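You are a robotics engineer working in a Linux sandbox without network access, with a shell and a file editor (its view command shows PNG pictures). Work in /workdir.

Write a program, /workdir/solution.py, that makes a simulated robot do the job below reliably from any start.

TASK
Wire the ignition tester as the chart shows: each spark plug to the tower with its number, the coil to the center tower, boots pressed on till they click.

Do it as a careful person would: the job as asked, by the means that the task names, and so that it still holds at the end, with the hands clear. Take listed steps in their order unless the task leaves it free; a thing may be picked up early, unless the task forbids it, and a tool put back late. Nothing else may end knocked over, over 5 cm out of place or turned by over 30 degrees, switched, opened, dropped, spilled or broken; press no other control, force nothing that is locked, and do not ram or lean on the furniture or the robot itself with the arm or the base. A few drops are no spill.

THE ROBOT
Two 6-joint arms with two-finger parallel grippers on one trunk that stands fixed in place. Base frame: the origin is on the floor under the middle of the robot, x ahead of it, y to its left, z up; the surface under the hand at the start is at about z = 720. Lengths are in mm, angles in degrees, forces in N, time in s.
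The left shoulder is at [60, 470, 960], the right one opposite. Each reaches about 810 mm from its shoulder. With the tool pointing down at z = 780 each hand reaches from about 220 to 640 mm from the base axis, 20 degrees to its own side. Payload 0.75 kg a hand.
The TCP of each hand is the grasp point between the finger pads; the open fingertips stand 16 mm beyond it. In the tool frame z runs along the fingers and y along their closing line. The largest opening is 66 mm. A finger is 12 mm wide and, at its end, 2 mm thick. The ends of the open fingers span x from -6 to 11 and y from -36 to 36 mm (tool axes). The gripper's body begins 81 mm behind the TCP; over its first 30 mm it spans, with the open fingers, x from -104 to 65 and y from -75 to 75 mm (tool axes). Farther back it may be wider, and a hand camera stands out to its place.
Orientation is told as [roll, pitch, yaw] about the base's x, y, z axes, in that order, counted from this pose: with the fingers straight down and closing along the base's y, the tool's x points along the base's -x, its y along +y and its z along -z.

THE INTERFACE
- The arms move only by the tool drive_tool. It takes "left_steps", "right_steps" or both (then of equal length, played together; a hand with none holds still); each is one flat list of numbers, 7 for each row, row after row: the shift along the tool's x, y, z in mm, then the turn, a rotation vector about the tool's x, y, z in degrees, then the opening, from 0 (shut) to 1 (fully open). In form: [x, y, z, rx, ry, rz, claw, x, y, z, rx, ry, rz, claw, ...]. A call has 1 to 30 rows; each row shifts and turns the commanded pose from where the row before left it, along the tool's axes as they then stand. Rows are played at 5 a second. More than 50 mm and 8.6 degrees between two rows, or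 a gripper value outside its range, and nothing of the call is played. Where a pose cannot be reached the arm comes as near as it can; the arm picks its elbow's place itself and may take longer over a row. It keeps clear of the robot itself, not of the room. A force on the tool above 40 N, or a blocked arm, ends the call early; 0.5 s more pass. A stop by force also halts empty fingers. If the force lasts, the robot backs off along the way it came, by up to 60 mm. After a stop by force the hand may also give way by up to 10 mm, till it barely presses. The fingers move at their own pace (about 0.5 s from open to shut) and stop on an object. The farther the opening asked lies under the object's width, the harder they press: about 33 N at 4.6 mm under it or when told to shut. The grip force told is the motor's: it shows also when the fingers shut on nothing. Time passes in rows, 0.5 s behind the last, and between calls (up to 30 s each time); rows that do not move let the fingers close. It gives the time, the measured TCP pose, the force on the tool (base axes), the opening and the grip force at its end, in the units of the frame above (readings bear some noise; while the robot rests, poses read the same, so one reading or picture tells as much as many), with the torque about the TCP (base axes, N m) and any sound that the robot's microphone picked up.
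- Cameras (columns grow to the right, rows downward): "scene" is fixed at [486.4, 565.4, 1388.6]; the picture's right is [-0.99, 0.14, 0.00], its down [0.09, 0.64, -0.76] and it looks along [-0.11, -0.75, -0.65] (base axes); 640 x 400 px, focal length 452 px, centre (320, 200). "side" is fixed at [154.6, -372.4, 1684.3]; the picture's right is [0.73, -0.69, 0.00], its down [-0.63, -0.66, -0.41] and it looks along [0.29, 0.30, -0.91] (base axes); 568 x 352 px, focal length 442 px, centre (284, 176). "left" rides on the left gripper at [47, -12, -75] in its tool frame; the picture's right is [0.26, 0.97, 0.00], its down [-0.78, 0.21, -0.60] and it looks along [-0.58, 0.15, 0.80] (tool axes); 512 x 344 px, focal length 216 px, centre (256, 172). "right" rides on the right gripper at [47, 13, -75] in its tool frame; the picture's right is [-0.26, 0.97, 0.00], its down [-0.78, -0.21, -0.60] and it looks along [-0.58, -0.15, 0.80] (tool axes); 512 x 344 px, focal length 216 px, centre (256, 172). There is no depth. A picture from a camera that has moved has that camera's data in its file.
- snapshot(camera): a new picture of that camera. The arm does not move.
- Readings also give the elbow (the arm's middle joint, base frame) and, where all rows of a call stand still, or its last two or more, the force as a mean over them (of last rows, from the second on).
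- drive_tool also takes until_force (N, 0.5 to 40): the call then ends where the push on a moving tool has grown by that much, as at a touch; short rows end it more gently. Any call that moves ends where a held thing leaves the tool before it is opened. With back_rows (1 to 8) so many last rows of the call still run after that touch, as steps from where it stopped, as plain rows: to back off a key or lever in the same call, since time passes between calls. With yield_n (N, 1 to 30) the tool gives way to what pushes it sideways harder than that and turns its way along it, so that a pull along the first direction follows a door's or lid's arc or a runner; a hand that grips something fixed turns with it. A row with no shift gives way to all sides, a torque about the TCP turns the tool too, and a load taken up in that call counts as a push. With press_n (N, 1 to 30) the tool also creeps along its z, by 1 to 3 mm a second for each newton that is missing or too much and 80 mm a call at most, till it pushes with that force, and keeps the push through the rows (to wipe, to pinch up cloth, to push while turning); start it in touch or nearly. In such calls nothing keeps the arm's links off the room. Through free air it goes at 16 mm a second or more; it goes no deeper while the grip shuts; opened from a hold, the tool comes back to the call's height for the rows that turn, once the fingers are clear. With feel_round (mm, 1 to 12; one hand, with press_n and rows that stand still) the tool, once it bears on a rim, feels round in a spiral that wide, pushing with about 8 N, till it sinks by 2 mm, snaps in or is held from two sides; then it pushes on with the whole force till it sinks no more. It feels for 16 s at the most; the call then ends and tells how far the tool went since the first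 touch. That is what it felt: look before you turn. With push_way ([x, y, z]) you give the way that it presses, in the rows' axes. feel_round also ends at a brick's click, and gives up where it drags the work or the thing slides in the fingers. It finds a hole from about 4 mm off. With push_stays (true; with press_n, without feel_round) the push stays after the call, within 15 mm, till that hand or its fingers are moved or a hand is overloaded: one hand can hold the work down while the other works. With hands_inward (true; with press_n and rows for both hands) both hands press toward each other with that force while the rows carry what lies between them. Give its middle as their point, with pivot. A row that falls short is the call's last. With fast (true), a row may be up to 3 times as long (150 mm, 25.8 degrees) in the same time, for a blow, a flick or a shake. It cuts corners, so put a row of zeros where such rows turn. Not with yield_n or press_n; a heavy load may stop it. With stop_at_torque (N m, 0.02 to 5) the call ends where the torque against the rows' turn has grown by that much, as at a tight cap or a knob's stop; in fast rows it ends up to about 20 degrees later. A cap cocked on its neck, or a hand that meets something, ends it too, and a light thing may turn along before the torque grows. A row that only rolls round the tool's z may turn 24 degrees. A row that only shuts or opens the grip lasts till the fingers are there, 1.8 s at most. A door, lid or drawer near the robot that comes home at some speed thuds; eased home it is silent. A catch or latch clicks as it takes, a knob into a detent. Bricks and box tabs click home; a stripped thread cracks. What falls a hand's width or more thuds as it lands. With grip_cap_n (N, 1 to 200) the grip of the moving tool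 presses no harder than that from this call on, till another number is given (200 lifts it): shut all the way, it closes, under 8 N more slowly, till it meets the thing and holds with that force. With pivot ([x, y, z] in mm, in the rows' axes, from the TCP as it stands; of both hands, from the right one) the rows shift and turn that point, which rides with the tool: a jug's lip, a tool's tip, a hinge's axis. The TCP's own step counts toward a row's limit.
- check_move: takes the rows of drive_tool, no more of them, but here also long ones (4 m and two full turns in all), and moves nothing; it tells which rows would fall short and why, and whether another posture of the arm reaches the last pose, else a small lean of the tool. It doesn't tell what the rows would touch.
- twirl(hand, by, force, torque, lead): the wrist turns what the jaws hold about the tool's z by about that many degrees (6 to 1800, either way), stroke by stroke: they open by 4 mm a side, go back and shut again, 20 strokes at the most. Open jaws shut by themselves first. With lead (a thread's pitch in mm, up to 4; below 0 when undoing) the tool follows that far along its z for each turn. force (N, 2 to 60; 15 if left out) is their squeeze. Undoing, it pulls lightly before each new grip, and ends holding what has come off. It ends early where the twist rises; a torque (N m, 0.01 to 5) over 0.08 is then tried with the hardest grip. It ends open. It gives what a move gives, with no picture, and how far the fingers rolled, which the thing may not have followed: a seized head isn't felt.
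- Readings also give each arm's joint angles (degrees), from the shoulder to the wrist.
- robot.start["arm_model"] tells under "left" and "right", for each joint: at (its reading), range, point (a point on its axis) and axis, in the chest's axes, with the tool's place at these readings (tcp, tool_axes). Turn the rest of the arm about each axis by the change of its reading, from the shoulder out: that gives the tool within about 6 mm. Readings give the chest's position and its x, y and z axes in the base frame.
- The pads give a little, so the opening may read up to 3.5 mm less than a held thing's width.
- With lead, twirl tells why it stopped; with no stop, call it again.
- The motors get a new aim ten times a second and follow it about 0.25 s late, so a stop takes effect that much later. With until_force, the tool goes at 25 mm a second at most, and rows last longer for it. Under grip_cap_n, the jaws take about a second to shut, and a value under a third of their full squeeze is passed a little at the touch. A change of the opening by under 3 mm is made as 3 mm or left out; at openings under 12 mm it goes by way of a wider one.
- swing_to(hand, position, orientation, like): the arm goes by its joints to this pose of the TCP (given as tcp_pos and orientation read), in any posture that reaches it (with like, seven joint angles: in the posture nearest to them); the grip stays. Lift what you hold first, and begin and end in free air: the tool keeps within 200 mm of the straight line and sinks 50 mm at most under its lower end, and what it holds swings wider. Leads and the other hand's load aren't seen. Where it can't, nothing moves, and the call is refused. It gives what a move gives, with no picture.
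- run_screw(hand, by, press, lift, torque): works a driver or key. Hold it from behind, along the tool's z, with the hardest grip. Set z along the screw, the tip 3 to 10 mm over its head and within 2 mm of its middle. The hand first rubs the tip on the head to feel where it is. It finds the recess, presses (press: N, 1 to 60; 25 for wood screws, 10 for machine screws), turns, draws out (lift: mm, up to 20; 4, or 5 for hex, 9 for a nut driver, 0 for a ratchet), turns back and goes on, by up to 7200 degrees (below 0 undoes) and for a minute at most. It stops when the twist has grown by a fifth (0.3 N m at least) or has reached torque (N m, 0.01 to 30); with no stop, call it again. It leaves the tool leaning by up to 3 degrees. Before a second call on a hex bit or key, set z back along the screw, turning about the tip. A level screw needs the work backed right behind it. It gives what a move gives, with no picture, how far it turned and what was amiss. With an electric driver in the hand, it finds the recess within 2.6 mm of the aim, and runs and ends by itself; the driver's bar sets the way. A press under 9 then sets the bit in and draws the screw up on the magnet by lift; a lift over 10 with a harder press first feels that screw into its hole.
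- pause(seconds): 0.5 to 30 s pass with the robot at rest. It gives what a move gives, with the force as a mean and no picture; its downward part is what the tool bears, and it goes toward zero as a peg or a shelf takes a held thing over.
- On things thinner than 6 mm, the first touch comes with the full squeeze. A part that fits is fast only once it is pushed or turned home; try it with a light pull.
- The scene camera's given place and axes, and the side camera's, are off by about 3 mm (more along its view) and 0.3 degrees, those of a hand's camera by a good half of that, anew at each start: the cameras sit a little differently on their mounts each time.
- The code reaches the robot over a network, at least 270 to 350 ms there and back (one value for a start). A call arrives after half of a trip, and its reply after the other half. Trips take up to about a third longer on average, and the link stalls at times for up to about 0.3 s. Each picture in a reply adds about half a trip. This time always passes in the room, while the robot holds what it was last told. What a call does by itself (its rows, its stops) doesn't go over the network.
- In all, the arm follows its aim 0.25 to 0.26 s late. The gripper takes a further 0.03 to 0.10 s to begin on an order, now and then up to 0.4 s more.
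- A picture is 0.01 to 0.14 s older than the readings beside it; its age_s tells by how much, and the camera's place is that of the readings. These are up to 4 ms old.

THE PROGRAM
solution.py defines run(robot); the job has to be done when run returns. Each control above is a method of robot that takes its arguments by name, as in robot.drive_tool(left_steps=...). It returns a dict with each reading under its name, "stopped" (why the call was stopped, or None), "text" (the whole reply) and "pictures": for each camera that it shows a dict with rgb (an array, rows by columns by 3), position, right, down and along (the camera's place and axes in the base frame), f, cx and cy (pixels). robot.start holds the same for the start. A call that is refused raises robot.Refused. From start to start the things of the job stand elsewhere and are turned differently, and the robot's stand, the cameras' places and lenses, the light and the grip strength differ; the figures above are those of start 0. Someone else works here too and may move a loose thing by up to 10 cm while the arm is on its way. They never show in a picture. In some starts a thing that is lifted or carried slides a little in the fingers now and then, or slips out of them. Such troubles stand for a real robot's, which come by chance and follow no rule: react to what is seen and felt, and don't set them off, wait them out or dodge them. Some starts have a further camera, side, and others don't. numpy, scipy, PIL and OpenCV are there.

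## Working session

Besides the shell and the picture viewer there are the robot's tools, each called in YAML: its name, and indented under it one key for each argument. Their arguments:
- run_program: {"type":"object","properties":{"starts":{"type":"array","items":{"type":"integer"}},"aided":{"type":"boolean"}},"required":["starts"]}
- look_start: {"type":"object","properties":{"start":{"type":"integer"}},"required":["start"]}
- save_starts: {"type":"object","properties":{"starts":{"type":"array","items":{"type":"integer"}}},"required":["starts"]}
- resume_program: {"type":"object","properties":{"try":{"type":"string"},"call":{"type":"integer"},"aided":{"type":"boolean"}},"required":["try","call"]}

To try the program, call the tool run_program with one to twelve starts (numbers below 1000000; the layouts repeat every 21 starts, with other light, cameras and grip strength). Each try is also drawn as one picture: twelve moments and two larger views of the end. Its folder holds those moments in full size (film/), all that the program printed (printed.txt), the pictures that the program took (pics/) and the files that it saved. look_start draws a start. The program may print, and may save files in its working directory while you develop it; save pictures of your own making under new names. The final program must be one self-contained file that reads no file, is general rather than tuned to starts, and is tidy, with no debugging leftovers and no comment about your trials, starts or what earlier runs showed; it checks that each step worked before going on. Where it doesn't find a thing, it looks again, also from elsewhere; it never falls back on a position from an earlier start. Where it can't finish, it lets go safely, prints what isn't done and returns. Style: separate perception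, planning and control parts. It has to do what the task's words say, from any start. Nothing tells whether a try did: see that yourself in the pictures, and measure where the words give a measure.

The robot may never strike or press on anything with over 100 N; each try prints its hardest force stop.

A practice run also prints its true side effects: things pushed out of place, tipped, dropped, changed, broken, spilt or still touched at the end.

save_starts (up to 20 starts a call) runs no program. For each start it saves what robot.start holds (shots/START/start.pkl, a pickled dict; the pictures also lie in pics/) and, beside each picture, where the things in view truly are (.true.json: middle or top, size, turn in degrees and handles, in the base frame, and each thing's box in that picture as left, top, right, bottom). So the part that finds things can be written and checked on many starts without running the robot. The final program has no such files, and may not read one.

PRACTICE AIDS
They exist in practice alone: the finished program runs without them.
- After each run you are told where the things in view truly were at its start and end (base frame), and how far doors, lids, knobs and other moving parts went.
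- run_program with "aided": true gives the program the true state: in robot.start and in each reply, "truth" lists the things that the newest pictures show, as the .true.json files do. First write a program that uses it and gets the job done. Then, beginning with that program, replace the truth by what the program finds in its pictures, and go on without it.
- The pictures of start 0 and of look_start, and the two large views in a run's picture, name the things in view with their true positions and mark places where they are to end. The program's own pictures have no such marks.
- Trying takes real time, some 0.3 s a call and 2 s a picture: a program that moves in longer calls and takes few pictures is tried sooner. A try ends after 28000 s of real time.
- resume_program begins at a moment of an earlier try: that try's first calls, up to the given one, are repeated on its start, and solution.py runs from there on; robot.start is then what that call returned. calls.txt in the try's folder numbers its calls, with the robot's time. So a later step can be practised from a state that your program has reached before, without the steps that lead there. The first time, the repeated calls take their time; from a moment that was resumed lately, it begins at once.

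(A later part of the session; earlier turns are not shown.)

```bash
cd /workdir && cat src/n_strategy.py src/p_control.py
```

```text
from m_plan import *  # DEV


class Strategy:
    """Chooses which boot goes on a post, and whether it gets there directly, from hand to hand, or by a halt."""

    def __init__(self, rig, post, anchor):
        self.rig, self.post, self.anchor = rig, post, anchor
        self.misses, self.detours = [], 0

    def candidates(self):
        """The loose boots that may go on: the other end of the anchor's lead, or ends of unused leads."""
        loose = self.rig.loose
        if self.anchor is not None:
            return [boot for boot in loose if boot.mate is self.rig.seated[self.anchor]]
        yellow = [boot for boot in loose if boot.colour == "yellow" and (boot.mate is None or boot.mate in loose)]
        standing = [boot for boot in yellow if boot.stands_on(self.post)]
        half_done = sum(boot.colour == "yellow" for boot in self.rig.seated.values()) % 2
        return standing or [boot for boot in yellow if boot.mate or boot.score > 0.88 and not half_done]

    def is_certain(self, boot):
        """Whether the boot surely belongs on the post, for one that has clicked stays on."""
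        if self.anchor is None or boot.colour == "blue":
            return boot.score > 0.1
        return boot.margin > 3.5 and boot.mate.support > 0.7

    def reluctance(self, boot):
        """What speaks against this boot.

        A lead is best taken at its end near the plugs, from the top, and early if it crosses the coil's lead.
        """
        cost = 10 * (1 - max(boot.score, 0))
        if self.anchor is None:
            far_end = boot.path[-1]
            cost += 12 * (boot.middle[1] > far_end[1]) + (detours(boot, self.post)[0].cost if boot.mate else 8)
            cost += 0.02 * np.clip(-140 - far_end[0], -80, 80) * (self.post != "plug 4")
            for other in self.rig.loose:
                if other not in (boot, boot.mate):
                    apart = boot.path[:, None] - other.path
                    crossing = norm(apart[..., :2]) < 6
                    cost += np.clip(-0.4 * apart[..., 2][crossing].mean(), 0, 1.5) if crossing.any() else 0
                    cost -= 3.5 * (other.colour == "blue" and lies_across(boot, other))
        return cost

    def missed(self, hand, grasp):
        """How often a grasp like this one has come to nothing."""
        return sum(norm(point - grasp.point) < 15 and (1 if other is hand else 0.5) for other, point in self.misses)

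    def choose(self):
        boots = sorted(self.candidates(), key=self.reluctance)
        self.seatings = {hand: self.rig.planner(hand, wanted=boots[0] if self.anchor else None)
                         .beside(NO_SPHERES).seatings(self.post) for hand in self.rig.hands}
        note("  seatings", *[np.array(list(s.values())) for s in self.seatings.values()])  # DEV
        plans = [self.direct(boot, hand) for boot in filter(self.is_certain, boots) for hand in self.rig.hands]
        fair = lambda limit: cheapest(plans) is not None and cheapest(plans).cost < limit + 6 * self.detours
        if self.anchor is not None and self.is_certain(boots[0]) and not fair(12):
            plans += [self.by_both_hands(boots[0], hand) for hand in self.rig.hands]
        if not fair(18):
            plans += [self.by_a_halt(boot, hand) for boot in boots[:3] for hand in self.rig.hands]
        for p in plans: p and note("  option", p.kind, p.hand.side, p.boot.middle.round(), p.cost, "grasp", p.grasp.cost, p.grasp.lean, p.grasp.from_mouth, p.grasp.sign, p.grasp.opening, "rel", self.reluctance(p.boot))  # DEV
        return cheapest(plans)

    def _plan(self, kind, cost, hand, boot, grasp, **details):
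        cost += self.reluctance(boot) + 4 * self.missed(hand, grasp)
        return Choice(cost, kind=kind, hand=hand, boot=boot, grasp=grasp, **details)

    def direct(self, boot, hand):
        found = self.rig.planner(hand, wanted=boot).transfer(boot, self.seatings[hand])
        return found and self._plan("direct", found.cost, hand, boot, found.grasp)

    def by_both_hands(self, boot, giver):
        """One hand lifts the boot by its cable and holds it out to the other."""
        planner = self.rig.planner(giver, wanted=boot)
        plans = []
        for sign in (1, -1) if self.seatings[self.rig.other(giver)] else ():
            grasps = filter(None, (planner.handle(boot, steps, sign) for steps in (4, 5, 6)))
            grasp = min(grasps, key=lambda grasp: grasp.cost + 4 * self.missed(giver, grasp), default=None)
            meeting = grasp and self.meeting(giver, hold_of(grasp), boot, 12)
            plans += [meeting and self._plan("both hands", 3 + 0.6 * grasp.cost + meeting.cost, giver, boot, grasp)]
        return cheapest(plans)

    def meeting(self, giver, held, boot, tries=30):
        """The giver's best posture for the other hand to take the boot."""
        taker, meetings = self.rig.other(giver), []
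        planner = self.rig.planner(taker, carried=boot)
        for offer in self.rig.planner(giver, carried=boot).offers(held, boot.mate):
            arm = arm_spheres(giver.calibration, offer.posture, 2 * CABLE_RADIUS)
            found = planner.beside(arm).transfer(offer.shown, self.seatings[taker])
            if found:
                eye = apply(shifted(found.grasp.tool, -found.grasp.side * STANDOFF), taker.told_mount[:3, 3])
                cost = offer.cost + found.cost + 3 * dark_backdrop(eye, offer.shown, arm)
                meetings.append(Choice(cost, posture=offer.posture))
            tries -= 1 if found else 0.3
            if tries <= 0:
                break
        return cheapest(meetings)

    def by_a_halt(self, boot, hand):
        """The hand lays the boot down where one of the arms can take it and seat it."""
        planner, others = self.rig.planner(hand, wanted=boot), [b for b in self.rig.loose if b is not boot]
        places = [steps for steps in (0, 3, 6, 10, 15, 21) if (boot.plain[steps] if steps else boot.score > 0.4)]
        grasps = [planner.handle(boot, steps, sign) for steps in places for sign in (1, -1)]
        takers = {taker: self.rig.planner(taker, carried=boot) for taker in self.rig.hands}
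        plans = []
        for grasp in sorted(filter(None, grasps), key=lambda grasp: grasp.cost + 4 * self.missed(hand, grasp))[:3]:
            for landing in takers[hand].landings(grasp, boot, others)[:5]:
                onward = cheapest(takers[taker].transfer(landing.landed, self.seatings[taker]) for taker in takers)
                cost = 4 + grasp.cost + landing.cost + (onward.cost if onward else 25)
                plans.append(self._plan("halt", cost, hand, boot, grasp, landing=landing))
        return cheapest(plans)


def lies_across(boot, other):
    """Whether the one boot's lead touches the other boot or the near part of its cable."""
    lead = np.vstack([boot.path] + [end.axis() for end in (boot, boot.mate) if end])
    return norm(lead[:, None] - np.vstack([other.axis(), other.path[:16]])).min() < 16


def dark_backdrop(eye, boot, spheres):
    """The share of a boot that is seen from the eye against or next to an arm or the robot's trunk."""
    rays = unit(boot.axis() - eye)
    reach = (spheres[:, :3] - eye) @ rays.T
    beside = (norm(eye + reach[..., None] * rays - spheres[:, None, :3]) - spheres[:, 3:]) / np.maximum(reach, 1)
    return np.mean(np.maximum(np.clip(1 - beside.min(0) / 0.2, 0, 1), rays[:, 0] < -0.4))
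from n_strategy import *  # DEV


class Setback(Exception):
    """A step did not work; the job goes on from a new look."""


class Hand:
    """Drives one arm. Tool poses and forces are in the bench frame.

    While the hand holds a lead it knows the boot, the grasp, and (held) the boot's frame in the tool frame.
    """

    STIFFNESS = np.array([1.0, 3.7, 4.2, 0.85, 2.3, 0.6])
    PLAY = np.array([0.38, 1.4, 0.75, 0.45, 0.42, 0.3]) / 2
    WIDEST = 66.0

    def __init__(self, rig, side):
        self.rig, self.side = rig, side
        self.model = ArmModel(rig.robot.start, side)
        self.aim = self.told_tool
        self.told_mount = invert(self.aim) @ rig.picture(side).told
        self.calibration = Calibration(self.model, np.eye(4), self.told_mount)
        self.opening, self.slack = self.width, np.zeros(6)
        self.boot = self.grasp = self.held = None
        self.fell_short = False
        parking = tool_pose([300, 0.8 * self.model.shoulder[1], 1060], [0, 0, 0])
        self.parking = min(self.model.inverse(parking), key=lambda q: abs(q[3]))

    def reading(self, name):
        return self.rig.readings[f"{self.side}_{name}"]

    @property
    def width(self):
        return self.reading("grip_width")

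    @property
    def told_tool(self):
        return tool_pose(self.reading("tcp_pos"), self.reading("orientation"))

    @property
    def joints(self):
        """The joint readings, sharpened by the reading of the tool's pose."""
        joints = np.array(self.reading("joint angles"))[self.model.REAL_JOINTS]
        weights = 1 / np.array([0.4] * 3 + [0.06] * 3)
        rows = self.model.jacobian(joints) * weights[:, None]
        misfit = difference(self.model.forward(joints), self.told_tool) * weights
        return joints + np.linalg.solve(rows.T @ rows + np.eye(6) / 0.05 ** 2, rows.T @ misfit)

    @property
    def tool(self):
        return self.calibration.tool(self.joints)

    @property
    def force(self):
        told = self.rig.readings.get(f"{self.side}_mean force", self.reading("force"))
        return self.calibration.origin()[:3, :3] @ told

    @property
    def is_parked(self):
        return np.abs(self.joints - self.parking)[:3].max() < 5

    @property
    def aimed_joints(self):
        found = self.model.nearest(self.aim, self.joints, -5)
        return self.joints if found is None else found

    def play(self, aims):
        """Send commanded poses (base frame) as rows. False if the arm was stopped or fell short."""
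        for first in range(0, len(aims), 30):
            rows = []
            for aim in aims[first:first + 30]:
                step, self.aim = invert(self.aim) @ aim, aim
                rows += [*step[:3, 3], *turn_vector(step[:3, :3]), min(1.0, self.opening / self.WIDEST)]
            reply = self.rig.robot.drive_tool(**{f"{self.side}_steps": [float(v) for v in rows]})
            self.rig.readings = reply
            self.rig.listen(reply)
            extra = [l for l in reply["text"].split("\n") if not l.startswith(("t:", "left_", "right_", "chest", "stops so far", self.side + " joints allow"))]  # DEV
            sys.modules["devlog"].T[0] = reply["t"]  # DEV
            if extra: note("   !", extra)  # DEV
            self.fell_short = "short by" in reply["text"] and "measured one" not in reply["text"]
            if self.fell_short or "measured one" in reply["text"]:
                self.aim, self.slack = self.told_tool, np.zeros(6)
                return False
        return True

    def follow(self, postures, pace=1.0):
        """Move through the postures on straight lines in joint space."""
        aims, last, before = [], self.aimed_joints, self.joints
        for posture in postures:
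            count = max(1, int(np.ceil(np.abs(posture - last).max() / (11 * pace))))
            while True:
                leg = [aims[-1] if aims else self.aim]
                leg += [self.model.forward(last + (posture - last) * k / count) for k in range(1, count + 1)]
                steps = np.array([difference(a, b) for a, b in zip(leg, leg[1:])])
                if norm(steps[:, :3]).max() < 40 * pace and norm(steps[:, 3:]).max() < 8 * pace or count > 200:
                    break
                count += 1
            aims, before, last = aims + leg[1:], last, posture
        done = self.play(aims + aims[-1:])
        if done:
            self.slack = np.clip(self.slack + (last - before), -self.PLAY, self.PLAY)
        return done

    def step(self, step, push=np.zeros(3), free=True, rows=2, pace=30.0, and_back=False):
        """Move the tool by a small step and add a force to its push, for good or only for a moment.

        In free air each joint's command first crosses what is left of its friction band.
        """
        to_base, joints = self.calibration.origin()[:3, :3].T, self.joints
        jacobian, weights = self.model.jacobian(joints), np.array([1, 1, 1, 2, 2, 2.0])
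        weighted = jacobian * weights[:, None]
        wish = np.r_[to_base @ step[:3], to_base @ step[3:]] * weights
        change = np.linalg.solve(weighted.T @ weighted + 0.02 * np.eye(6), weighted.T @ wish)
        if free:
            matters = np.clip(np.abs(change) * norm(weighted.T) / 0.3, 0, 1)
            change += (np.sign(change) * self.PLAY - self.slack) * 0.8 * matters
        load = np.degrees(jacobian[:3].T @ (to_base @ push)) / 1000 / self.STIFFNESS
        aimed = self.aimed_joints
        count = int(np.ceil(max(norm((jacobian @ (change + load))[:3]) / pace, np.abs(change + load).max() / 4, 1e-3)))
        aims = [self.model.forward(aimed + (change + load) * k / count) for k in range(1, count + 1)]
        done = self.play(aims + aims[-1:] * (rows - 1) + [self.aim] * 2 * and_back)
        if done:
            self.slack = np.clip(self.slack + change - (self.joints - joints), -self.PLAY, self.PLAY)
        return done

    def grip(self, opening):
        self.opening = opening
        return self.play([self.aim] * 3)

    def look(self):
        """A picture of the hand's camera, placed on the bench."""
        picture = self.rig.picture(self.side)
        blinds = finger_parts(self.width)
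        if self.held is not None:
            blinds += [part.placed(self.held) for part in lathe((0, 0), [(-3, 12), (55, 12)], "screen")]
        self.calibration.observe(picture, self.joints, self.rig.landmarks(), blinds)
        picture.mount = self.calibration.mount()
        picture.tool = picture.camera @ invert(picture.mount)
        note("look", self.side, picture.placed, picture.fit.quality, picture.fit.count, picture.fit.x @ picture.fit.x)  # DEV
        return picture

    def glide(self, tool):
        """Go to a near pose on a straight line."""
        start = self.tool
        step = difference(start, tool)
        count = int(max(norm(step[:3]) / 30, norm(step[3:]) / 10)) + 1
        postures = [self.joints]
        for k in range(1, count + 1):
            postures.append(self.calibration.posture(nudged(start, step * k / count), postures[-1], 2.0))
            if postures[-1] is None or np.abs(postures[-1] - postures[-2]).max() > 70:
                postures.pop()
                break
        sag = np.clip(self.aimed_joints - postures[0] - self.slack, -1.5, 1.5)
        done = len(postures) > 1 and self.follow([q + sag for q in postures[1:]], 0.6)
        return done and len(postures) > count

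    def spheres(self):
        """The arm, and the boot that it holds, as an obstacle for the other one."""
        spheres = [arm_spheres(self.calibration, self.joints, self.width)]
        if self.held is not None:
            spheres.append(beads(*apply(self.tool @ self.held, [6 * EZ, BOOT_LENGTH * EZ]), BOOT_RADIUS))
        return np.vstack(spheres)

    def solids(self):
        """The arm as it hides things from other cameras."""
        tool, (shoulder, elbow, wrist) = self.calibration.skeleton(self.joints)
        hand = [part.placed(tool) for part in finger_parts(self.width) + wrist_parts()]
        return hand + [rod(shoulder, elbow, 70), rod(elbow, wrist, 45)]


class Rig:
    """The robot with its last readings and what it knows of the boots; moves the arms by planned paths."""

    def __init__(self, robot):
        self.robot, self.readings, self.clicks = robot, robot.start, 0
        self.fixed_cameras = [name for name in ("scene", "side") if name in robot.start["pictures"]]
        self.seated, self.loose, self.unheard = {"coil": seated_boot("coil", "blue")}, [], []
        self.tester = tester_parts()
        self.hands = [Hand(self, "right"), Hand(self, "left")]

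    def listen(self, reply):
        heard = [line for line in reply["text"].split("\n") if line.startswith("heard")]
        self.clicks += sum("snap" in line or "click" in line for line in heard)

    def picture(self, camera):
        reply = self.robot.snapshot(camera=camera)
        self.listen(reply)
        if "heard" in reply["text"]: note("   ! snapshot", reply["text"])  # DEV
        return Picture(reply["pictures"][camera])

    def landmarks(self):
        boots = [boot for boot in self.seated.values() if boot.post != "coil"]
        return self.tester + [part for boot in boots for part in boot_parts(boot_frame(boot.mouth, boot.way))]

    def view(self, hand):
        picture = hand.look()
        fingers = [part.placed(picture.tool) for part in finger_parts(hand.width)]
        return View(picture, self.landmarks() + fingers + self.other(hand).solids())

    def record(self, boot, post, clicked):
        """Note that the boot now sits on the post; where its lead runs is not known till the next survey."""
        self.seated[post] = seated_boot(post, boot.colour)
        self.unheard += [post] * (not clicked)
        self.loose = [other for other in self.loose if other not in (boot, boot.mate)]
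        if boot.mate and boot.mate.post:
            self.seated[boot.mate.post] = seated_boot(boot.mate.post, boot.colour)

    def other(self, hand):
        return self.hands[1 - self.hands.index(hand)]

    def planner(self, hand, carried=None, wanted=None):
        boots = list(self.seated.values()) + self.loose
        obstacles = Obstacles(hand.calibration.origin(), boots, self.other(hand).spheres(), carried, wanted)
        return Planner(hand.calibration, obstacles, hand.joints)

    def travel(self, hand, posture, opening=None, wanted=None):
        """Go to the posture, and set the opening there. False if there is no path or the arm met something."""
        body, boot = Body(hand.width, hand.held), hand.boot
        for _ in range(3):
            postures = self.planner(hand, boot, wanted).path(posture, body, boot)
            if postures is None:
                continue
            if not hand.follow(postures, 0.7 if boot else 1.0) and not hand.fell_short:
                return False
            if np.abs(hand.joints - posture).max() < (2.5 if hand.fell_short else 25):
                return opening in (None, hand.opening) or hand.grip(opening)
        return False

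    def park(self, hand):
        """Take the hand out of the way; where it is hemmed in or caught in a lead, draw it back along its fingers."""
        for back, escape in ((50, [0, 0, 0]), (25, [0, 0, 40]), (25, [-50, 0, 0]), (25, [-30, 0, 60])):
            if hand.is_parked or self.travel(hand, hand.parking):
                break
            hand.glide(shifted(hand.tool, escape - back * hand.tool[:3, 2]))
```

```bash
cd /workdir && cat src/q_press.py src/r_handle.py
```

```text
from p_control import *  # DEV


def measure_hold(hand, least_quality=0.5):
    """Find how the held boot sits in the fingers now. False if it is not seen there."""
    if not -4 < hand.width - 2 * BOOT_RADIUS < 2.5:
        raise Setback("the boot is not in the fingers")
    picture, spread = hand.look(), np.array([4, 1, 3, 6, 1.5])
    gripped, turns = apply(invert(hand.held), 8 * EZ)[2], np.outer([14, -14, 28, -28], EY)
    frame, quality = search_boot(picture, hand.held, spread, hand.width, gripped, turns)
    if quality < 0.55:
        wider = fit_boot(picture, hand.held, 2.5 * spread, hand.width)
        frame, quality = wider if wider[1] > quality + 0.1 else (frame, quality)
    note("hold", frame[:3, 3], angle_between(-frame[:3, 2], EZ), quality)  # DEV
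    if quality > least_quality:
        hand.held = frame
    return quality > least_quality


class Press:
    """Presses the held boot onto a post until it clicks, starting about 30 mm over the tip."""

    ENTERED, HARDEST = 10.0, 34.0

    def __init__(self, hand, post, heading):
        self.hand, self.tip, self.heading = hand, POST_TIPS[post], heading
        self.radial = unit((self.tip - hand.calibration.skeleton(hand.joints)[1][0]) * [1, 1, 0])
        self.across = np.cross(EZ, self.radial)
        self.drag, self.load = np.zeros(3), np.zeros(3)
        self.clicks_before, self.entered = hand.rig.clicks, False

    @property
    def clicked(self):
        return self.hand.rig.clicks > self.clicks_before

    @property
    def mouth(self):
        """Where the mouth is, from the tip."""
        return apply(self.hand.tool, self.hand.held[:3, 3]) - self.tip

    @property
    def astray(self):
        return norm(self.mouth[:2]) > 6.5

    def error(self, height, aside=0.0):
        return difference(self.hand.tool, seat_pose(self.hand.held, self.tip + aside, self.heading, height))

    def run(self):
        """Afterwards the boot has clicked, or at least sits deep on the post."""
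        for attempt, ahead in enumerate((0, 0, 2.5, -2.5)):
            aside = ahead * bearing(self.heading)
            self.line_up(aside)
            self.entered = self.enter(17.0 + 2 * attempt, aside)
            if self.entered:
                break
            self.draw_off()
        else:
            raise Setback("the boot does not go onto the post")
        self.drive_home()
        for _ in range(2):
            if not self.clicked and self.grip_anew():
                self.drive_home()

    def move_to(self, height, aside=0.0):
        step, sideways = self.error(height, aside), (self.mouth - aside) @ self.across
        if abs(sideways) < 0.8:
            step[:3] += self.across * sideways
        done = self.hand.step(step)
        note("  al", self.mouth, self.error(self.mouth[2])[3:], self.hand.force)  # DEV
        if not done:
            raise Setback("the arm was stopped over the post")

    def line_up(self, aside):
        """Come down to just over the tip, measuring boot and post in one picture on the way."""
        self.move_to(22)
        self.move_to(13)
        self.drag = self.hand.force * [1, 1, 0]
        measure_hold(self.hand)
        for height in (9, 5.5, 2.5, 1.5, 1.5):
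            self.move_to(height, aside)
            mouth = self.mouth - aside
            if mouth[2] < 4 and abs(mouth @ self.radial) < 0.9 and abs(mouth @ self.across) < 1.4:
                break

    def bear(self, advance, extra, sway=0.0):
        """A step in touch: sink, push harder, and give way to what presses from the side.

        The joints' friction shows as a side force; deep on the post less of it is allowed for.
        """
        allowed = np.clip(0.3 * self.drag, -3, 3) if self.entered else np.clip(0.6 * self.drag, -8, 8)
        push = 0.55 * (self.hand.force * [1, 1, 0] - allowed) - EZ * extra + sway
        tilt = self.error(self.mouth[2])[3:]
        upright = 0.6 * tilt * (not self.entered or norm(tilt[:2]) > 1.5)
        done = self.hand.step(np.r_[-EZ * advance, upright], push, free=False, rows=3)
        self.load = self.load + push if done else np.zeros(3)
        note("  pr", self.mouth, tilt, self.hand.force, self.load)  # DEV
        return done

    def enter(self, limit, aside):
        """Ease the mouth over the tip. False if it catches on the tip or slides past the post."""
        self.hand.step(self.error(-7, aside) * [0.7, 0.7, 1, 0.7, 0.7, 0.7], pace=3)
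        gain, stalls, self.load = 3.0, 0, np.zeros(3)
        for _ in range(14):
            height, force = self.mouth[2], self.hand.force[2]
            if self.clicked or height < -self.ENTERED:
                return self.clicked or not self.astray
            stalls += force > limit - 3 and gain < 0.8
            extra = min(0.0 if gain > 1.5 else 3.0, limit - force)
            sway = self.radial * 5.0 * (-1) ** stalls * (stalls > 0)
            if stalls > 2 or self.hand.width < 12 or not self.bear(min(3.0, 1.1 * max(gain, 0.3)), extra, sway):
                break
            gain = height - self.mouth[2]
        return False

    def drive_home(self):
        """Push harder step by step; at the limit rock the boot and give it short shoves."""
        hand, gain, stalls = self.hand, 2.0, 0
        for _ in range(30):
            height, force = self.mouth[2], hand.force[2]
            stalls += force > self.HARDEST - 3 and gain < 0.8
            if self.clicked or stalls > 7 or height < -SEATED_DEPTH - 5 or hand.width < 12:
                break
            if stalls in (3, 5, 7):
                stalls += 1
                if not hand.step(np.zeros(6), -EZ * (4 + 2 * stalls), free=False, and_back=True):
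                    self.load = np.zeros(3)
                note("  shove", self.mouth, hand.force)  # DEV
            else:
                sway = (self.radial + 0.5 * self.across) * 4.0 * (-1) ** stalls * (force > self.HARDEST - 3)
                extra = min(0.0 if gain > 1.5 else 3.5, self.HARDEST - force)
                stalls += not self.bear(min(2.5, 1.1 * max(gain, 0.2)), extra, sway)
            gain = height - self.mouth[2]
        if self.clicked and hand.force[2] < 26 and self.mouth[2] > 0.7 - SEATED_DEPTH:
            self.bear(1.5, 1.0)
        self.unload()

    def unload(self):
        self.hand.step(np.zeros(6), -self.load, free=False)
        self.load = np.zeros(3)

    def grip_anew(self):
        """Take the boot, which stands on the post, a little higher up. False if that does not work."""
        hand, depth = self.hand, 17.0
        if hand.width > 14 and measure_hold(hand):
            self.entered = not self.astray
            depth = -self.mouth[2]
        if not self.entered:
            raise Setback("the boot is beside the post")
        lean = np.clip(angle_between(hand.held[:3, 2], -EZ), 45, 70)
        hand.grip(30)
        hand.held = nominal_hold(lean, 6.0, 36.0)
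        for _ in range(3):
            hand.step(self.error(-depth))
        hand.grip(0)
        if hand.width < 12:
            self.entered = False
            raise Setback("the boot did not stay on the post")
        return hand.width > 14 and measure_hold(hand)

    def draw_off(self):
        """Take a boot that has not gone on off the post again."""
        self.unload()
        self.drag = -self.drag
        for _ in range(14):
            if self.mouth[2] > 0 or self.hand.force[2] < -28 or not self.bear(-4.0, -1.5):
                break
        if self.mouth[2] < -3:
            raise Setback("the boot is stuck on the post")
        self.hand.step(np.r_[EZ * (30 - self.mouth[2]), 0, 0, 0], -self.load)
        measure_hold(self.hand)
from q_press import *  # DEV


class Handling:
    """Carries out what a strategy has chosen."""

    def __init__(self, rig, strategy):
        self.rig, self.strategy = rig, strategy

    def carry_out(self, plan):
        hand = plan.hand
        self.take(hand, plan.boot, plan.grasp)
        if not hand.glide(shifted(hand.tool, EZ * 45)) and not hand.fell_short and abs(hand.force[2]) > 15:
            raise Setback("the lead does not come up")
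        if hand.width < plan.grasp.thickness - 4:
            raise Setback("the lead slipped out of the fingers")
        if plan.kind == "halt":
            self.lay_down(hand, plan.landing)
            self.strategy.detours += 1
        elif plan.kind == "both hands":
            self.seat(self.hand_over(hand))
        else:
            self.trail(hand)
            self.seat(hand)

    def take(self, hand, boot, grasp, sure=False):
        """Close the fingers on a boot or its cable. Unless its place is sure, a boot must be seen there."""
        sure = sure or self.strategy.missed(hand, grasp) > 0
        self.strategy.misses.append((hand, grasp.point))
        hand.grip(grasp.opening)
        if not self.rig.travel(hand, grasp.posture, wanted=boot):
            raise Setback("the way to the boot is blocked")
        if grasp.thickness > 2 * CABLE_RADIUS:
            grasp = self.look_closer(hand, boot, grasp, sure)
        for back in (18, 7, 0, 0):
            step = difference(hand.tool, shifted(grasp.tool, -grasp.side * back))
            if (back or norm(step[:3]) > 1.2) and not hand.step(step):
                raise Setback("the fingers met something")
            note("  down", difference(hand.tool, grasp.tool), hand.force)  # DEV
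        hand.grip(0)
        note("width", hand.width)  # DEV
        if not grasp.thickness - 4 < hand.width < grasp.thickness + 1.5:
            raise Setback(f"the fingers closed to {hand.width:.0f} mm")
        hand.boot, hand.grasp = boot, grasp
        hand.held = hold_of(grasp) if grasp.from_mouth < 2 * BOOT_LENGTH else None

    def look_closer(self, hand, boot, grasp, sure):
        """The grasp, corrected by a picture from near. Where the outline is dim, the colours must still be there."""
        view = self.rig.view(hand)
        spread = np.array([4, 4, 2, 2, 6] if boot.lying else [4, 4, 4, 6, 6])
        guess = invert(hand.tool) @ boot_frame(boot.mouth, boot.way)
        frame, quality = fit_boot(view.picture, guess, spread, hand.width)
        frame = hand.tool @ frame
        note("closer", quality, frame[:3, 3] - boot.mouth, angle_between(-frame[:3, 2], boot.way), Evidence([view]).settle(boot.tail, boot.way, boot.colour, (1.5, 1)).score)  # DEV
        if quality < 0.57 or angle_between(-frame[:3, 2], boot.way) > 25:
            if sure or Evidence([view]).settle(boot.tail, boot.way, boot.colour, (1.5, 1)).score > 0.55:
                return grasp
            raise Setback("the boot is not where it was")
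        boot.place(frame[:3, 3], -frame[:3, 2])
        better = self.rig.planner(hand, wanted=boot).grasp_tool(
            boot.mouth - GRIP_FROM_MOUTH * boot.way, grasp.sign * boot.way, grasp.side, grasp.lean, grasp.skew,
            grasp.opening, grasp.thickness)
        if better is None:
            raise Setback("the boot lies too deep for the fingers")
        better.sign = grasp.sign
        return better

    def hand_over(self, giver):
        """Hold the boot out by its cable, and return the hand that has taken it."""
        rig, boot, taker = self.rig, giver.boot, self.rig.other(giver)

        def planner():
            boot.hang(giver.tool @ giver.held)
            return rig.planner(taker, wanted=boot).beside(arm_spheres(giver.calibration, giver.joints, giver.width))

        for attempt in range(4):
            meeting = self.strategy.meeting(giver, giver.held, boot)
            if meeting is None or not rig.travel(giver, meeting.posture) or giver.width < 2:
                break
            taking = planner().transfer(boot, self.strategy.seatings[taker])
            note("meeting", meeting.cost, boot.middle, boot.way * 10, taking and taking.cost)  # DEV
            if taking and self.sight_offer(giver, rig.planner(taker, wanted=boot).peeks(taking.grasp)):
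                taking = planner().transfer(boot, self.strategy.seatings[taker])
                note("taking", taking and taking.cost, taking and angle_between(taking.grasp.side, boot.held_from))  # DEV
                if taking and taking.cost < meeting.cost + 2 + 3 * attempt and self.take_over(taker, boot, taking.grasp):
                    self.let_go(giver, [-50 * giver.tool[:3, 2]])
                    rig.park(giver)
                    return taker
            rig.park(taker)
        raise Setback("the boot cannot be passed to the other hand")

    def take_over(self, taker, boot, grasp):
        try:
            self.take(taker, boot, grasp, sure=True)
        except Setback:
            self.let_go(taker, [-STANDOFF * grasp.side])
        return taker.boot is boot

    def sight_offer(self, giver, stances):
        """The other hand looks from several sides how the boot hangs from the giver's fingers."""
        rig, taker, frame = self.rig, self.rig.other(giver), giver.tool @ giver.held
        views = [rig.view(taker) for stance in stances if rig.travel(taker, stance.posture, taker.WIDEST, giver.boot)]
        if len(views) < 2:
            return False
        pinch = apply(giver.tool @ invert(giver.grasp.tool), giver.grasp.point)
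        length = giver.grasp.from_mouth - BOOT_LENGTH
        seen = Evidence(views).dangling(pinch, -frame[:3, 2], length, giver.boot.colour)
        note("offer", len(views), seen.score, angle_between(seen.way, -frame[:3, 2]), apply(invert(frame), seen.mouth))  # DEV
        keep("offer", dict(views=[dict(rgb=v.picture.rgb.astype(np.uint8), f=v.picture.focal, c=v.picture.centre, camera=v.camera, horizon=np.minimum(v.horizon, 1e4).astype(np.float16)) for v in views], boots=[seen, copy.copy(giver.boot)], args=(pinch, -frame[:3, 2], length, giver.boot.colour)))  # DEV
        if seen.score < 0.5:
            return False
        across = unit(np.cross(seen.way, frame[:3, 1]))
        giver.held = invert(giver.tool) @ pose(np.stack([across, np.cross(across, seen.way), -seen.way], 1), seen.mouth)
        return True

    def trail(self, hand):
        """Go the way that leaves the lead's free end on the open table, unless the hand would swing it about."""
        boot, post = hand.boot, self.strategy.post
        planner, best = self.rig.planner(hand, carried=boot), None
        seating = planner.seating(hand.held, post)
        for detour in detours(boot, post) if seating and boot.mate and not boot.mate.post else ():
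            if best is None or detour.cost < best.cost:
                straight = norm(detour.via - POST_TIPS[post]) < 1
                hover = Choice(0, posture=None) if straight else planner.hover(hand.held, detour.via, seating.posture)
                if hover and hover.cost < 4:
                    best = cheapest([best, Choice(detour.cost + 0.3 * hover.cost, posture=hover.posture)])
                if hover and best and best.posture is hover.posture: note("detour", detour.via, detour.cost, hover.cost)  # DEV
        if best is not None and best.posture is not None:
            self.rig.travel(hand, best.posture)

    def seat(self, hand):
        """Carry the held boot to the post, press it on and let go."""
        rig, post, boot = self.rig, self.strategy.post, hand.boot
        for attempt in range(3):
            before = hand.held
            seating = rig.planner(hand, carried=boot).seating(hand.held, post)
            if seating is None or not rig.travel(hand, seating.posture):
                raise Setback(f"the way to {post} is blocked")
            note("seating", seating.heading, seating.cost, hand.joints)  # DEV
            if not measure_hold(hand, 0.5 - 0.1 * attempt):
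                if attempt == 2:
                    raise Setback("the boot is not seen in the fingers")
                hand.glide(shifted(hand.tool, EZ * 20 - 25 * bearing(seating.heading + 50 * attempt)))
                measure_hold(hand)
            elif norm(before[:3, 3] - hand.held[:3, 3]) < 7 and angle_between(before[:3, 2], hand.held[:3, 2]) < 6:
                break
        press = Press(hand, post, seating.heading)
        try:
            press.run()
        finally:
            if press.clicked or press.entered:
                rig.record(boot, post, press.clicked)
                self.let_go(hand, [-45 * hand.tool[:3, 2], -60 * bearing(seating.heading)])

    def let_go(self, hand, away):
        """Open the fingers and draw them off."""
        hand.boot = hand.grasp = hand.held = None
        if not hand.grip(max(hand.width + 11, 22)) or hand.width < 20:
            hand.grip(hand.opening)
        for shift in away:
            if not hand.glide(shifted(hand.tool, shift)):
                break

    def lay_down(self, hand, landing):
        above = hand.calibration.posture(shifted(landing.tool, EZ * 40), landing.posture)
        if not self.rig.travel(hand, landing.posture if above is None else above):
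            raise Setback("the way to a free place is blocked")
        hand.glide(landing.tool)
        self.let_go(hand, [-30 * hand.tool[:3, 2] + 30 * EZ])

    def recover(self):
        """Empty the hands. A lead goes back to where it was taken, or to another free place."""
        for hand in sorted(self.rig.hands, key=lambda hand: hand.boot is not None):
            if hand.boot is not None and hand.width > 4 and hand.tool[2, 3] > 45 and not self.is_on_post(hand):
                planner, others = self.rig.planner(hand, hand.boot), [b for b in self.rig.loose if b is not hand.boot]
                back = planner.stance(shifted(hand.grasp.tool, 8 * EZ), Body.bare(hand.grasp.opening), 1.0)
                landings = [back] * bool(back and hand.grasp.point[2] < 50 and hand.grasp.point[0] < -85)
                for landing in (landings + planner.landings(hand.grasp, hand.boot, others))[:3]:
                    with contextlib.suppress(Setback):
                        self.lay_down(hand, landing)
                        break
            if hand.opening < hand.WIDEST and not hand.is_parked:
                self.let_go(hand, [-30 * hand.tool[:3, 2] + 15 * EZ])
            self.rig.park(hand)

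    @staticmethod
    def is_on_post(hand):
        return hand.held is not None and any(
            norm(apply(hand.tool, hand.held[:3, 3]) - tip + EZ * 14) < 13 for tip in POST_TIPS.values())
```

```bash
cd /workdir && cat src/t_task.py; ls runs | tail -15
```

```text
from r_handle import *  # DEV
import os  # DEV

STEPS = [("plug 3", None), ("tower 3", "plug 3"), ("plug 2", None), ("tower 2", "plug 2"), ("center tower", "coil"),
         ("plug 4", None), ("tower 4", "plug 4"), ("plug 1", None), ("tower 1", "plug 1")]
if os.path.exists("/workdir/dev_steps.txt"): STEPS = eval(open("/workdir/dev_steps.txt").read())  # DEV
VIEWPOINTS = {
    "right": [([-150, -50, 300], [0, 0, 20]), ([-150, -250, 300], [0, 0, 0]), ([-110, -330, 330], [0, -10, 90])],
    "left": [([-190, 120, 300], [0, 0, -20]), ([-230, 280, 300], [0, -25, -30]), ([-110, 260, 310], [0, -10, -90])]}
LEAD_ENDS = [(-140, -300), (-140, 150)]


class Job:
    """Wires the tester one boot at a time, the far towers first: look, choose, take, press on, let go."""

    ROUNDS, LOOKS = 6, 3

    def __init__(self, robot):
        self.rig = Rig(robot)

    def locate_tester(self):
        """Find the tester with the fixed cameras, else with the hands' cameras from several places."""
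        rig = self.rig

        def pictures():
            yield from (rig.picture(name) for name in rig.fixed_cameras)
            for hand in rig.hands:
                hand.follow([hand.parking])
            yield from (rig.picture(name) for name in rig.fixed_cameras)
            for hand in rig.hands:
                sign = np.sign(hand.model.shoulder[1])
                for y, yaw in ((200, -30), (80, -10), (300, -50)):
                    posture = hand.model.nearest(tool_pose([330, sign * y, 1050], [0, -20, sign * yaw]), hand.joints, 5)
                    if posture is not None and hand.follow([posture]):
                        yield rig.picture(hand.side)
                hand.follow([hand.parking])

        best = None, 0.45
        for picture in pictures():
            best = max(best, find_tester(picture), key=lambda found: found[1])
            note("tester", best[1])  # DEV
            if best[1] > 0.6:
                break
        if best[0] is None:
            raise Setback("the tester is not found")
        for hand in rig.hands:
            hand.calibration = Calibration(hand.model, invert(best[0]), hand.told_mount)

    def survey(self, targets=()):
        """Look at the bench from both hands and the fixed cameras, more closely at the targets, and find all leads."""
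        rig, views = self.rig, []
        for hand in sorted(rig.hands, key=lambda hand: hand.is_parked):
            rig.park(rig.other(hand))
            planner, body = rig.planner(hand), Body.bare(hand.WIDEST)
            stances = [cheapest(planner.stance(tool_pose(np.add(position, shift), orientation), body)
                                for shift in ([0, 0, 0], [-40, 0, 10], [-40, 0, 50]))
                       for position, orientation in VIEWPOINTS[hand.side]]
            for stance in stances + [stance for target in targets for stance in planner.glances(target)]:
                if stance and rig.travel(hand, stance.posture, opening=hand.WIDEST):
                    view = rig.view(hand)
                    if view.picture.placed or views and stance not in stances and hand.calibration.views >= 6:
                        views.append(view)
            rig.park(hand)
        if len(views) < 3:
            self.locate_tester()
            raise Setback("the hands' cameras did not see the tester where it was")
        arms = [part for hand in rig.hands for part in hand.solids()]
        for name in rig.fixed_cameras:
            picture = rig.picture(name)
            if place_fixed_camera(picture, rig.hands[0].calibration.origin(), rig.landmarks(), arms):
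                views.append(View(picture, rig.landmarks() + arms))
        rig.loose = Survey(views, list(rig.seated.values())).boots
        A = list(rig.seated.values()) + rig.loose  # DEV
        for k, b in enumerate(A): note("  boot", k, b.post or "", b.colour[0], b.middle.round(), b.way * 10, b.score, "mate", A.index(b.mate) if b.mate else "-", b.margin, b.support)  # DEV
        keep("survey", dict(views=[dict(rgb=v.picture.rgb.astype(np.uint8), f=v.picture.focal, c=v.picture.centre, camera=v.camera, horizon=np.minimum(v.horizon, 1e4).astype(np.float16)) for v in views], boots=A, cal=[h.calibration for h in rig.hands], joints=[h.joints for h in rig.hands]))  # DEV

    def find_plan(self, strategy):
        """Survey the bench and choose what to do; look again from other sides while the boot is in doubt."""
        targets, rig = [], self.rig
        for looks in range(1, self.LOOKS + 1):
            self.survey(targets)
            boots = strategy.candidates()
            clear = any(strategy.is_certain(boot) and (boot.score > 0.7 or looks > 1) for boot in boots)
            plan = strategy.choose() if clear or boots and looks == self.LOOKS else None
            if plan:
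                note("plan", strategy.post, plan.hand.side, plan.boot.middle.round(), plan.kind, plan.cost, plan.landing.landed.middle if hasattr(plan, "landing") else "", plan.grasp.point)  # DEV
                return plan
            note("LOOK AGAIN", strategy.post, len(boots))  # DEV
            targets = [rig.seated[strategy.anchor].path[-1]] if strategy.anchor else []
            targets = targets + LEAD_ENDS if looks > 1 or not targets else targets
        print(f"{strategy.post}: the boot for it is " + ("out of reach" if boots else "not found"))

    def connect(self, post, anchor):
        """Seat one boot on the post; anchor is the post that holds the other end of its lead, if any."""
        strategy = Strategy(self.rig, post, anchor)
        handling = Handling(self.rig, strategy)
        for _ in range(self.ROUNDS):
            try:
                plan = self.find_plan(strategy)
                if plan is None:
                    break
                handling.carry_out(plan)
            except (Setback, self.rig.robot.Refused) as setback:
                print(f"{post}: {setback}")
                note("SETBACK", post, setback)  # DEV
                handling.recover()
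            if post in self.rig.seated:
                break

    def run(self):
        """Returns what is not done."""
        rig = self.rig
        self.locate_tester()
        for post, anchor in STEPS * 2:
            if post not in rig.seated and (anchor is None or anchor in rig.seated):
                self.connect(post, anchor)
        for hand in rig.hands:
            rig.park(hand)
        return ([f"no boot on {post}" for post, _ in STEPS if post not in rig.seated]
                + [f"no click from {post}" for post in rig.unheard])


def run(robot):
    try:
        faults = Job(robot).run()
    except Setback as setback:
        faults = [str(setback)]
    print("Not done: " + ", ".join(faults) if faults else "Done: all nine boots clicked home.")
020_start37
021_start37
022_start6
023_start10
023_start11
023_start17
023_start18
023_start19
023_start27
023_start33
023_start36
023_start4
023_start5
023_start58
023_start7
```

```bash
cd /workdir && for s in 33 36 10 11; do echo == $s; grep -n "SETBACK\|plan \|seating \|LOOK AGAIN" runs/023_start$s/log.txt | sed 's/  */ /g' | cut -c1-170; done
```

```text
== 33
36:32 plan plug 3 right [-176. -378. 14.] direct 3.73 [-176. -371.6 14.6]
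48:57 SETBACK plug 3 the way to plug 3 is blocked
83:92 plan plug 3 right [-163. -303. 13.] direct 3.71 [-162.8 -297. 13.3]
96:120 seating 22.26 0.49 [ 14.5 19.3 138.1 2.2 -45. -3.7]
144:182 plan tower 3 right [-138. -2. 26.] direct 4.29 [-136.9 -3.6 31.8]
154:208 seating 1.3 3.02 [ 47.4 41.7 67.1 -47.7 49.1 75.7]
198:272 plan plug 2 right [-113. -341. 9.] direct 2.89 [-114.3 -334.9 9. ]
205:288 SETBACK plug 2 the fingers met something
238:322 plan plug 2 right [ -85. -259. 14.] direct 4.83 [ -84.6 -253.3 14.5]
242:335 SETBACK plug 2 the boot lies too deep for the fingers
275:370 plan plug 2 right [-145. -344. 13.] direct 4.31 [-144. -337.9 13.1]
288:398 seating 21.71 1.21 [ 24. 21.1 133.2 16.6 -43.3 -10.6]
339:459 plan tower 2 left [-130. 107. 24.] both hands 13.94 [-114.6 73.5 70.3]
368:542 seating 21.01 2.6 [ 38.6 27.7 92.1 129.9 -25.7 -116.4]
414:602 plan center tower left [-114. 245. 9.] both hands 8.08 [-55.6 245.2 4. ]
443:696 seating -22.75 0.92 [ 51.5 46.5 58.2 -47.7 72.4 91. ]
493:756 plan plug 4 right [-100. -339. 9.] direct 4.91 [-100.5 -333.3 9. ]
510:796 seating 28.33 1.27 [ 1.5 16.1 138. -27. -37.5 10.9]
556:865 plan tower 4 right [-155. -23. 26.] direct 4.92 [-153.5 -25.9 30.7]
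566:888 seating -2.05 2.56 [ 45.9 29.3 89.3 -54.9 44.8 88.2]
570:891 seating 3.95 1.78 [ 42.2 29.2 89. -40. 39.7 69.6]
617:960 plan plug 1 right [ -83. -261. 9.] direct 6.25 [ -83.4 -254.9 9. ]
629:988 seating -9.4 1.46 [ 41.8 28.5 108.1 -78.4 42.7 117.6]
677:1058 plan tower 1 left [-70. 173. 24.] direct 1.81 [-69.4 168.7 28.6]
687:1083 seating -16.32 0.6 [ 60.9 54.9 52. -69.7 38.4 88.1]
== 36
34:31 plan plug 3 right [-200. -366. 9.] direct 4.02 [-199.7 -360.1 9. ]
45:58 seating -31.52 1.29 [ 28.8 27.9 107.6 -73.2 48.6 120.1]
89:126 plan tower 3 right [-126. 66. 23.] direct 4.12 [-124.4 61.3 27.1]
99:148 seating -15.85 3.05 [ 46.1 52.1 49.7 -52.8 64.5 85.5]
147:212 plan plug 2 right [-131. -362. 9.] direct 3.9 [-131. -355.8 9. ]
158:238 seating -2.28 1.27 [ 27.1 24.8 118.2 64.1 -35.3 -39. ]
204:297 plan tower 2 right [-84. 112. 25.] direct 6.6 [-82.9 108.6 29.1]
214:321 seating -2.41 2.77 [ 38.2 35. 78.5 -50.1 42.3 77.6]
258:387 plan center tower left [-114. 247. 9.] both hands 9.84 [-57.7 245.2 4. ]
285:474 seating -22.3 1.44 [ 46.2 45.1 59.9 -48. 67.5 89.4]
331:530 plan plug 4 right [-149. -287. 9.] direct 3.67 [-149.5 -281. 9. ]
345:559 seating 28.8 0.67 [ -5.3 20.8 127.5 -43.7 -35.4 24.5]
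389:627 plan tower 4 right [-140. -37. 26.] direct 4.39 [-139.3 -39.9 31.3]
399:650 seating -1.76 2.56 [ 39.4 29.4 88.4 -54.1 40.3 84.1]
442:712 plan plug 1 right [ -94. -258. 9.] direct 4.46 [ -93.5 -251.9 9. ]
454:739 seating 2.66 1.31 [ 31.9 27.1 113.7 67.2 -33.8 -42.8]
502:802 plan tower 1 left [-38. 192. 25.] direct 8.46 [-37.3 187.7 29.4]
506:813 SETBACK tower 1 the boot is not where it was
534:846 plan tower 1 left [-37. 194. 24.] both hands 9.3 [-34.3 153. 65.1]
569:1003 SETBACK tower 1 the boot cannot be passed to the other hand
596:1038 plan tower 1 right [-197. 121. 24.] direct 3.11 [-194.2 118. 27.8]
606:1063 seating -19.66 0.69 [ 50.8 38. 76.1 -56.9 64.9 101.3]
== 10
36:34 plan plug 3 right [ -62. -272. 13.] direct 3.94 [ -62.5 -266.2 13.5]
40:48 SETBACK plug 3 the boot lies too deep for the fingers
74:85 plan plug 3 right [-173. -331. 13.] direct 3.85 [-172.5 -325.4 13.7]
87:116 seating 23.26 0.55 [ 18.4 20.5 135.6 -4.2 -40.6 2.5]
135:177 plan tower 3 right [-120. -24. 26.] direct 5.17 [-119.3 -24.8 31.8]
145:202 seating 1.74 2.73 [ 49.9 45.6 59.7 -52.9 55.2 79. ]
194:259 plan plug 2 right [-112. -381. 9.] direct 3.24 [-111.6 -374.8 9. ]
205:286 seating 4.45 1.3 [ 36.2 23.4 122.4 55.7 -34.6 -32. ]
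252:348 plan tower 2 right [-95. 108. 26.] direct 6.67 [-93.6 104.6 30.9]
262:374 seating 21.34 2.01 [ 40.8 30.2 86.9 -51.7 26.6 64.6]
309:436 plan center tower left [-113. 245. 9.] direct 10.06 [-106.6 244.9 9. ]
319:462 seating -26.72 6.43 [ 55.6 53.8 50.2 -46.8 27.2 55.5]
366:532 plan plug 4 right [-147. -270. 9.] direct 4.16 [-146.6 -263.7 9. ]
384:564 seating 5.48 0.88 [ 21.2 20.4 137.3 22. -42.6 -7.9]
431:626 plan tower 4 right [-102. -27. 26.] direct 4.57 [-101.3 -29.5 31.5]
441:651 seating -1.72 2.32 [ 48.5 31.9 85.6 -59.9 49. 92.3]
486:709 plan plug 1 right [ -63. -272. 9.] direct 9.85 [ -63.4 -265.8 9. ]
498:736 seating -14.81 1.44 [ 46.2 32.5 100.5 -78.2 52. 121.2]
546:797 plan tower 1 left [-61. 158. 25.] direct 1.78 [-59.8 154.5 30.1]
550:809 SETBACK tower 1 the boot is not where it was
579:847 plan tower 1 right [-60. 158. 25.] direct 5.02 [-58.8 154.7 30.4]
589:873 seating 10.41 0.86 [ 53.8 29.1 90.2 -61.9 42.5 90.1]
== 11
34:34 plan plug 3 right [-184. -363. 9.] direct 3.57 [-183.8 -357.5 9. ]
45:62 seating -31.07 1.29 [ 45. 35.3 94. -72. 54.8 114.8]
96:122 plan tower 3 right [-135. 64. 23.] both hands 9.41 [-115. 24.3 61.2]
121:227 seating -20.93 1.52 [ 49. 41.9 64.7 -40.9 36.2 57.2]
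170:288 plan plug 2 right [-106. -377. 9.] direct 3.39 [-106.4 -370.9 9. ]
181:314 seating -26.45 1.34 [ 50.3 40.1 88.7 -78.5 58.5 118.6]
231:376 plan tower 2 right [-95. 106. 24.] direct 8.39 [-93. 102.5 28.9]
241:402 seating 25.79 3.2 [ 46.7 37.2 82.1 -85.5 14. 88.9]
288:464 plan center tower left [-114. 244. 9.] direct 4.6 [-107.9 244. 9. ]
298:491 seating -18.68 2.37 [ 55.3 42.8 66.9 -56.4 38.2 75.9]
347:553 plan plug 4 right [-147. -269. 9.] direct 3.92 [-147.4 -263.5 9. ]
359:581 seating 17.86 0.57 [ 22.1 24.8 126. -3.6 -37.1 -0.7]
406:640 plan tower 4 right [-139. -57. 27.] direct 4.92 [-137.3 -57.9 32.2]
416:664 seating -3.38 2.31 [ 54.1 41. 67.3 -54.2 50.3 79.4]
460:718 plan plug 1 right [ -75. -274. 9.] direct 7.47 [ -74.4 -268.5 9. ]
472:746 seating -10.0 1.47 [ 50.5 37.4 89.6 -77.2 44.3 107.7]
518:804 plan tower 1 left [-62. 169. 23.] direct 2.6 [-60.8 164.8 27.6]
522:814 SETBACK tower 1 the boot is not where it was
550:852 plan tower 1 left [-62. 168. 24.] direct 6.73 [-60.7 164.3 27.9]
560:874 seating -9.53 0.49 [ 62.1 42.9 70.4 -70.1 49.9 97. ]
```

```bash
cd /workdir && grep -h "plan \|seating " runs/023_start*/log.txt | awk '/plan /{p=$3" "$4" "$5} /seating /{print p, $3}' | sort | awk '{k=$1" "$2" "$3; a[k]=a[k]" "int($4)} END{for(k in a) print k, a[k]}' | sort
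```

```text
center tower left  -17 -18 -18 -20 -21 -21 -22 -22 -23 -25 -26 -27
plug 1 right  -10 -11 -12 -13 -13 -14 -14 -9 10 15 18 2 21
plug 2 right  -2 -26 -29 16 17 19 20 21 24 4 4 6
plug 3 right  -28 -31 -31 22 23 23 23 24 25 26 27 29
plug 4 right  -17 17 17 19 19 2 28 28 29 32 33 5
tower 1 left  -11 -16 -16 -17 -17 -20 -21 -21 -9 9
tower 1 right  -19 0 10 5
tower 2 left  18 21 21
tower 2 right  0 -2 18 21 21 22 22 22 22 25
tower 3 left  -20 -20 -21 -23
tower 3 right  -15 -19 -20 1 1 106 2 3
tower 4 left  -14
tower 4 right  -1 -1 -1 -1 -2 -3 -4 -4 -6 -6 -6 3 7
```

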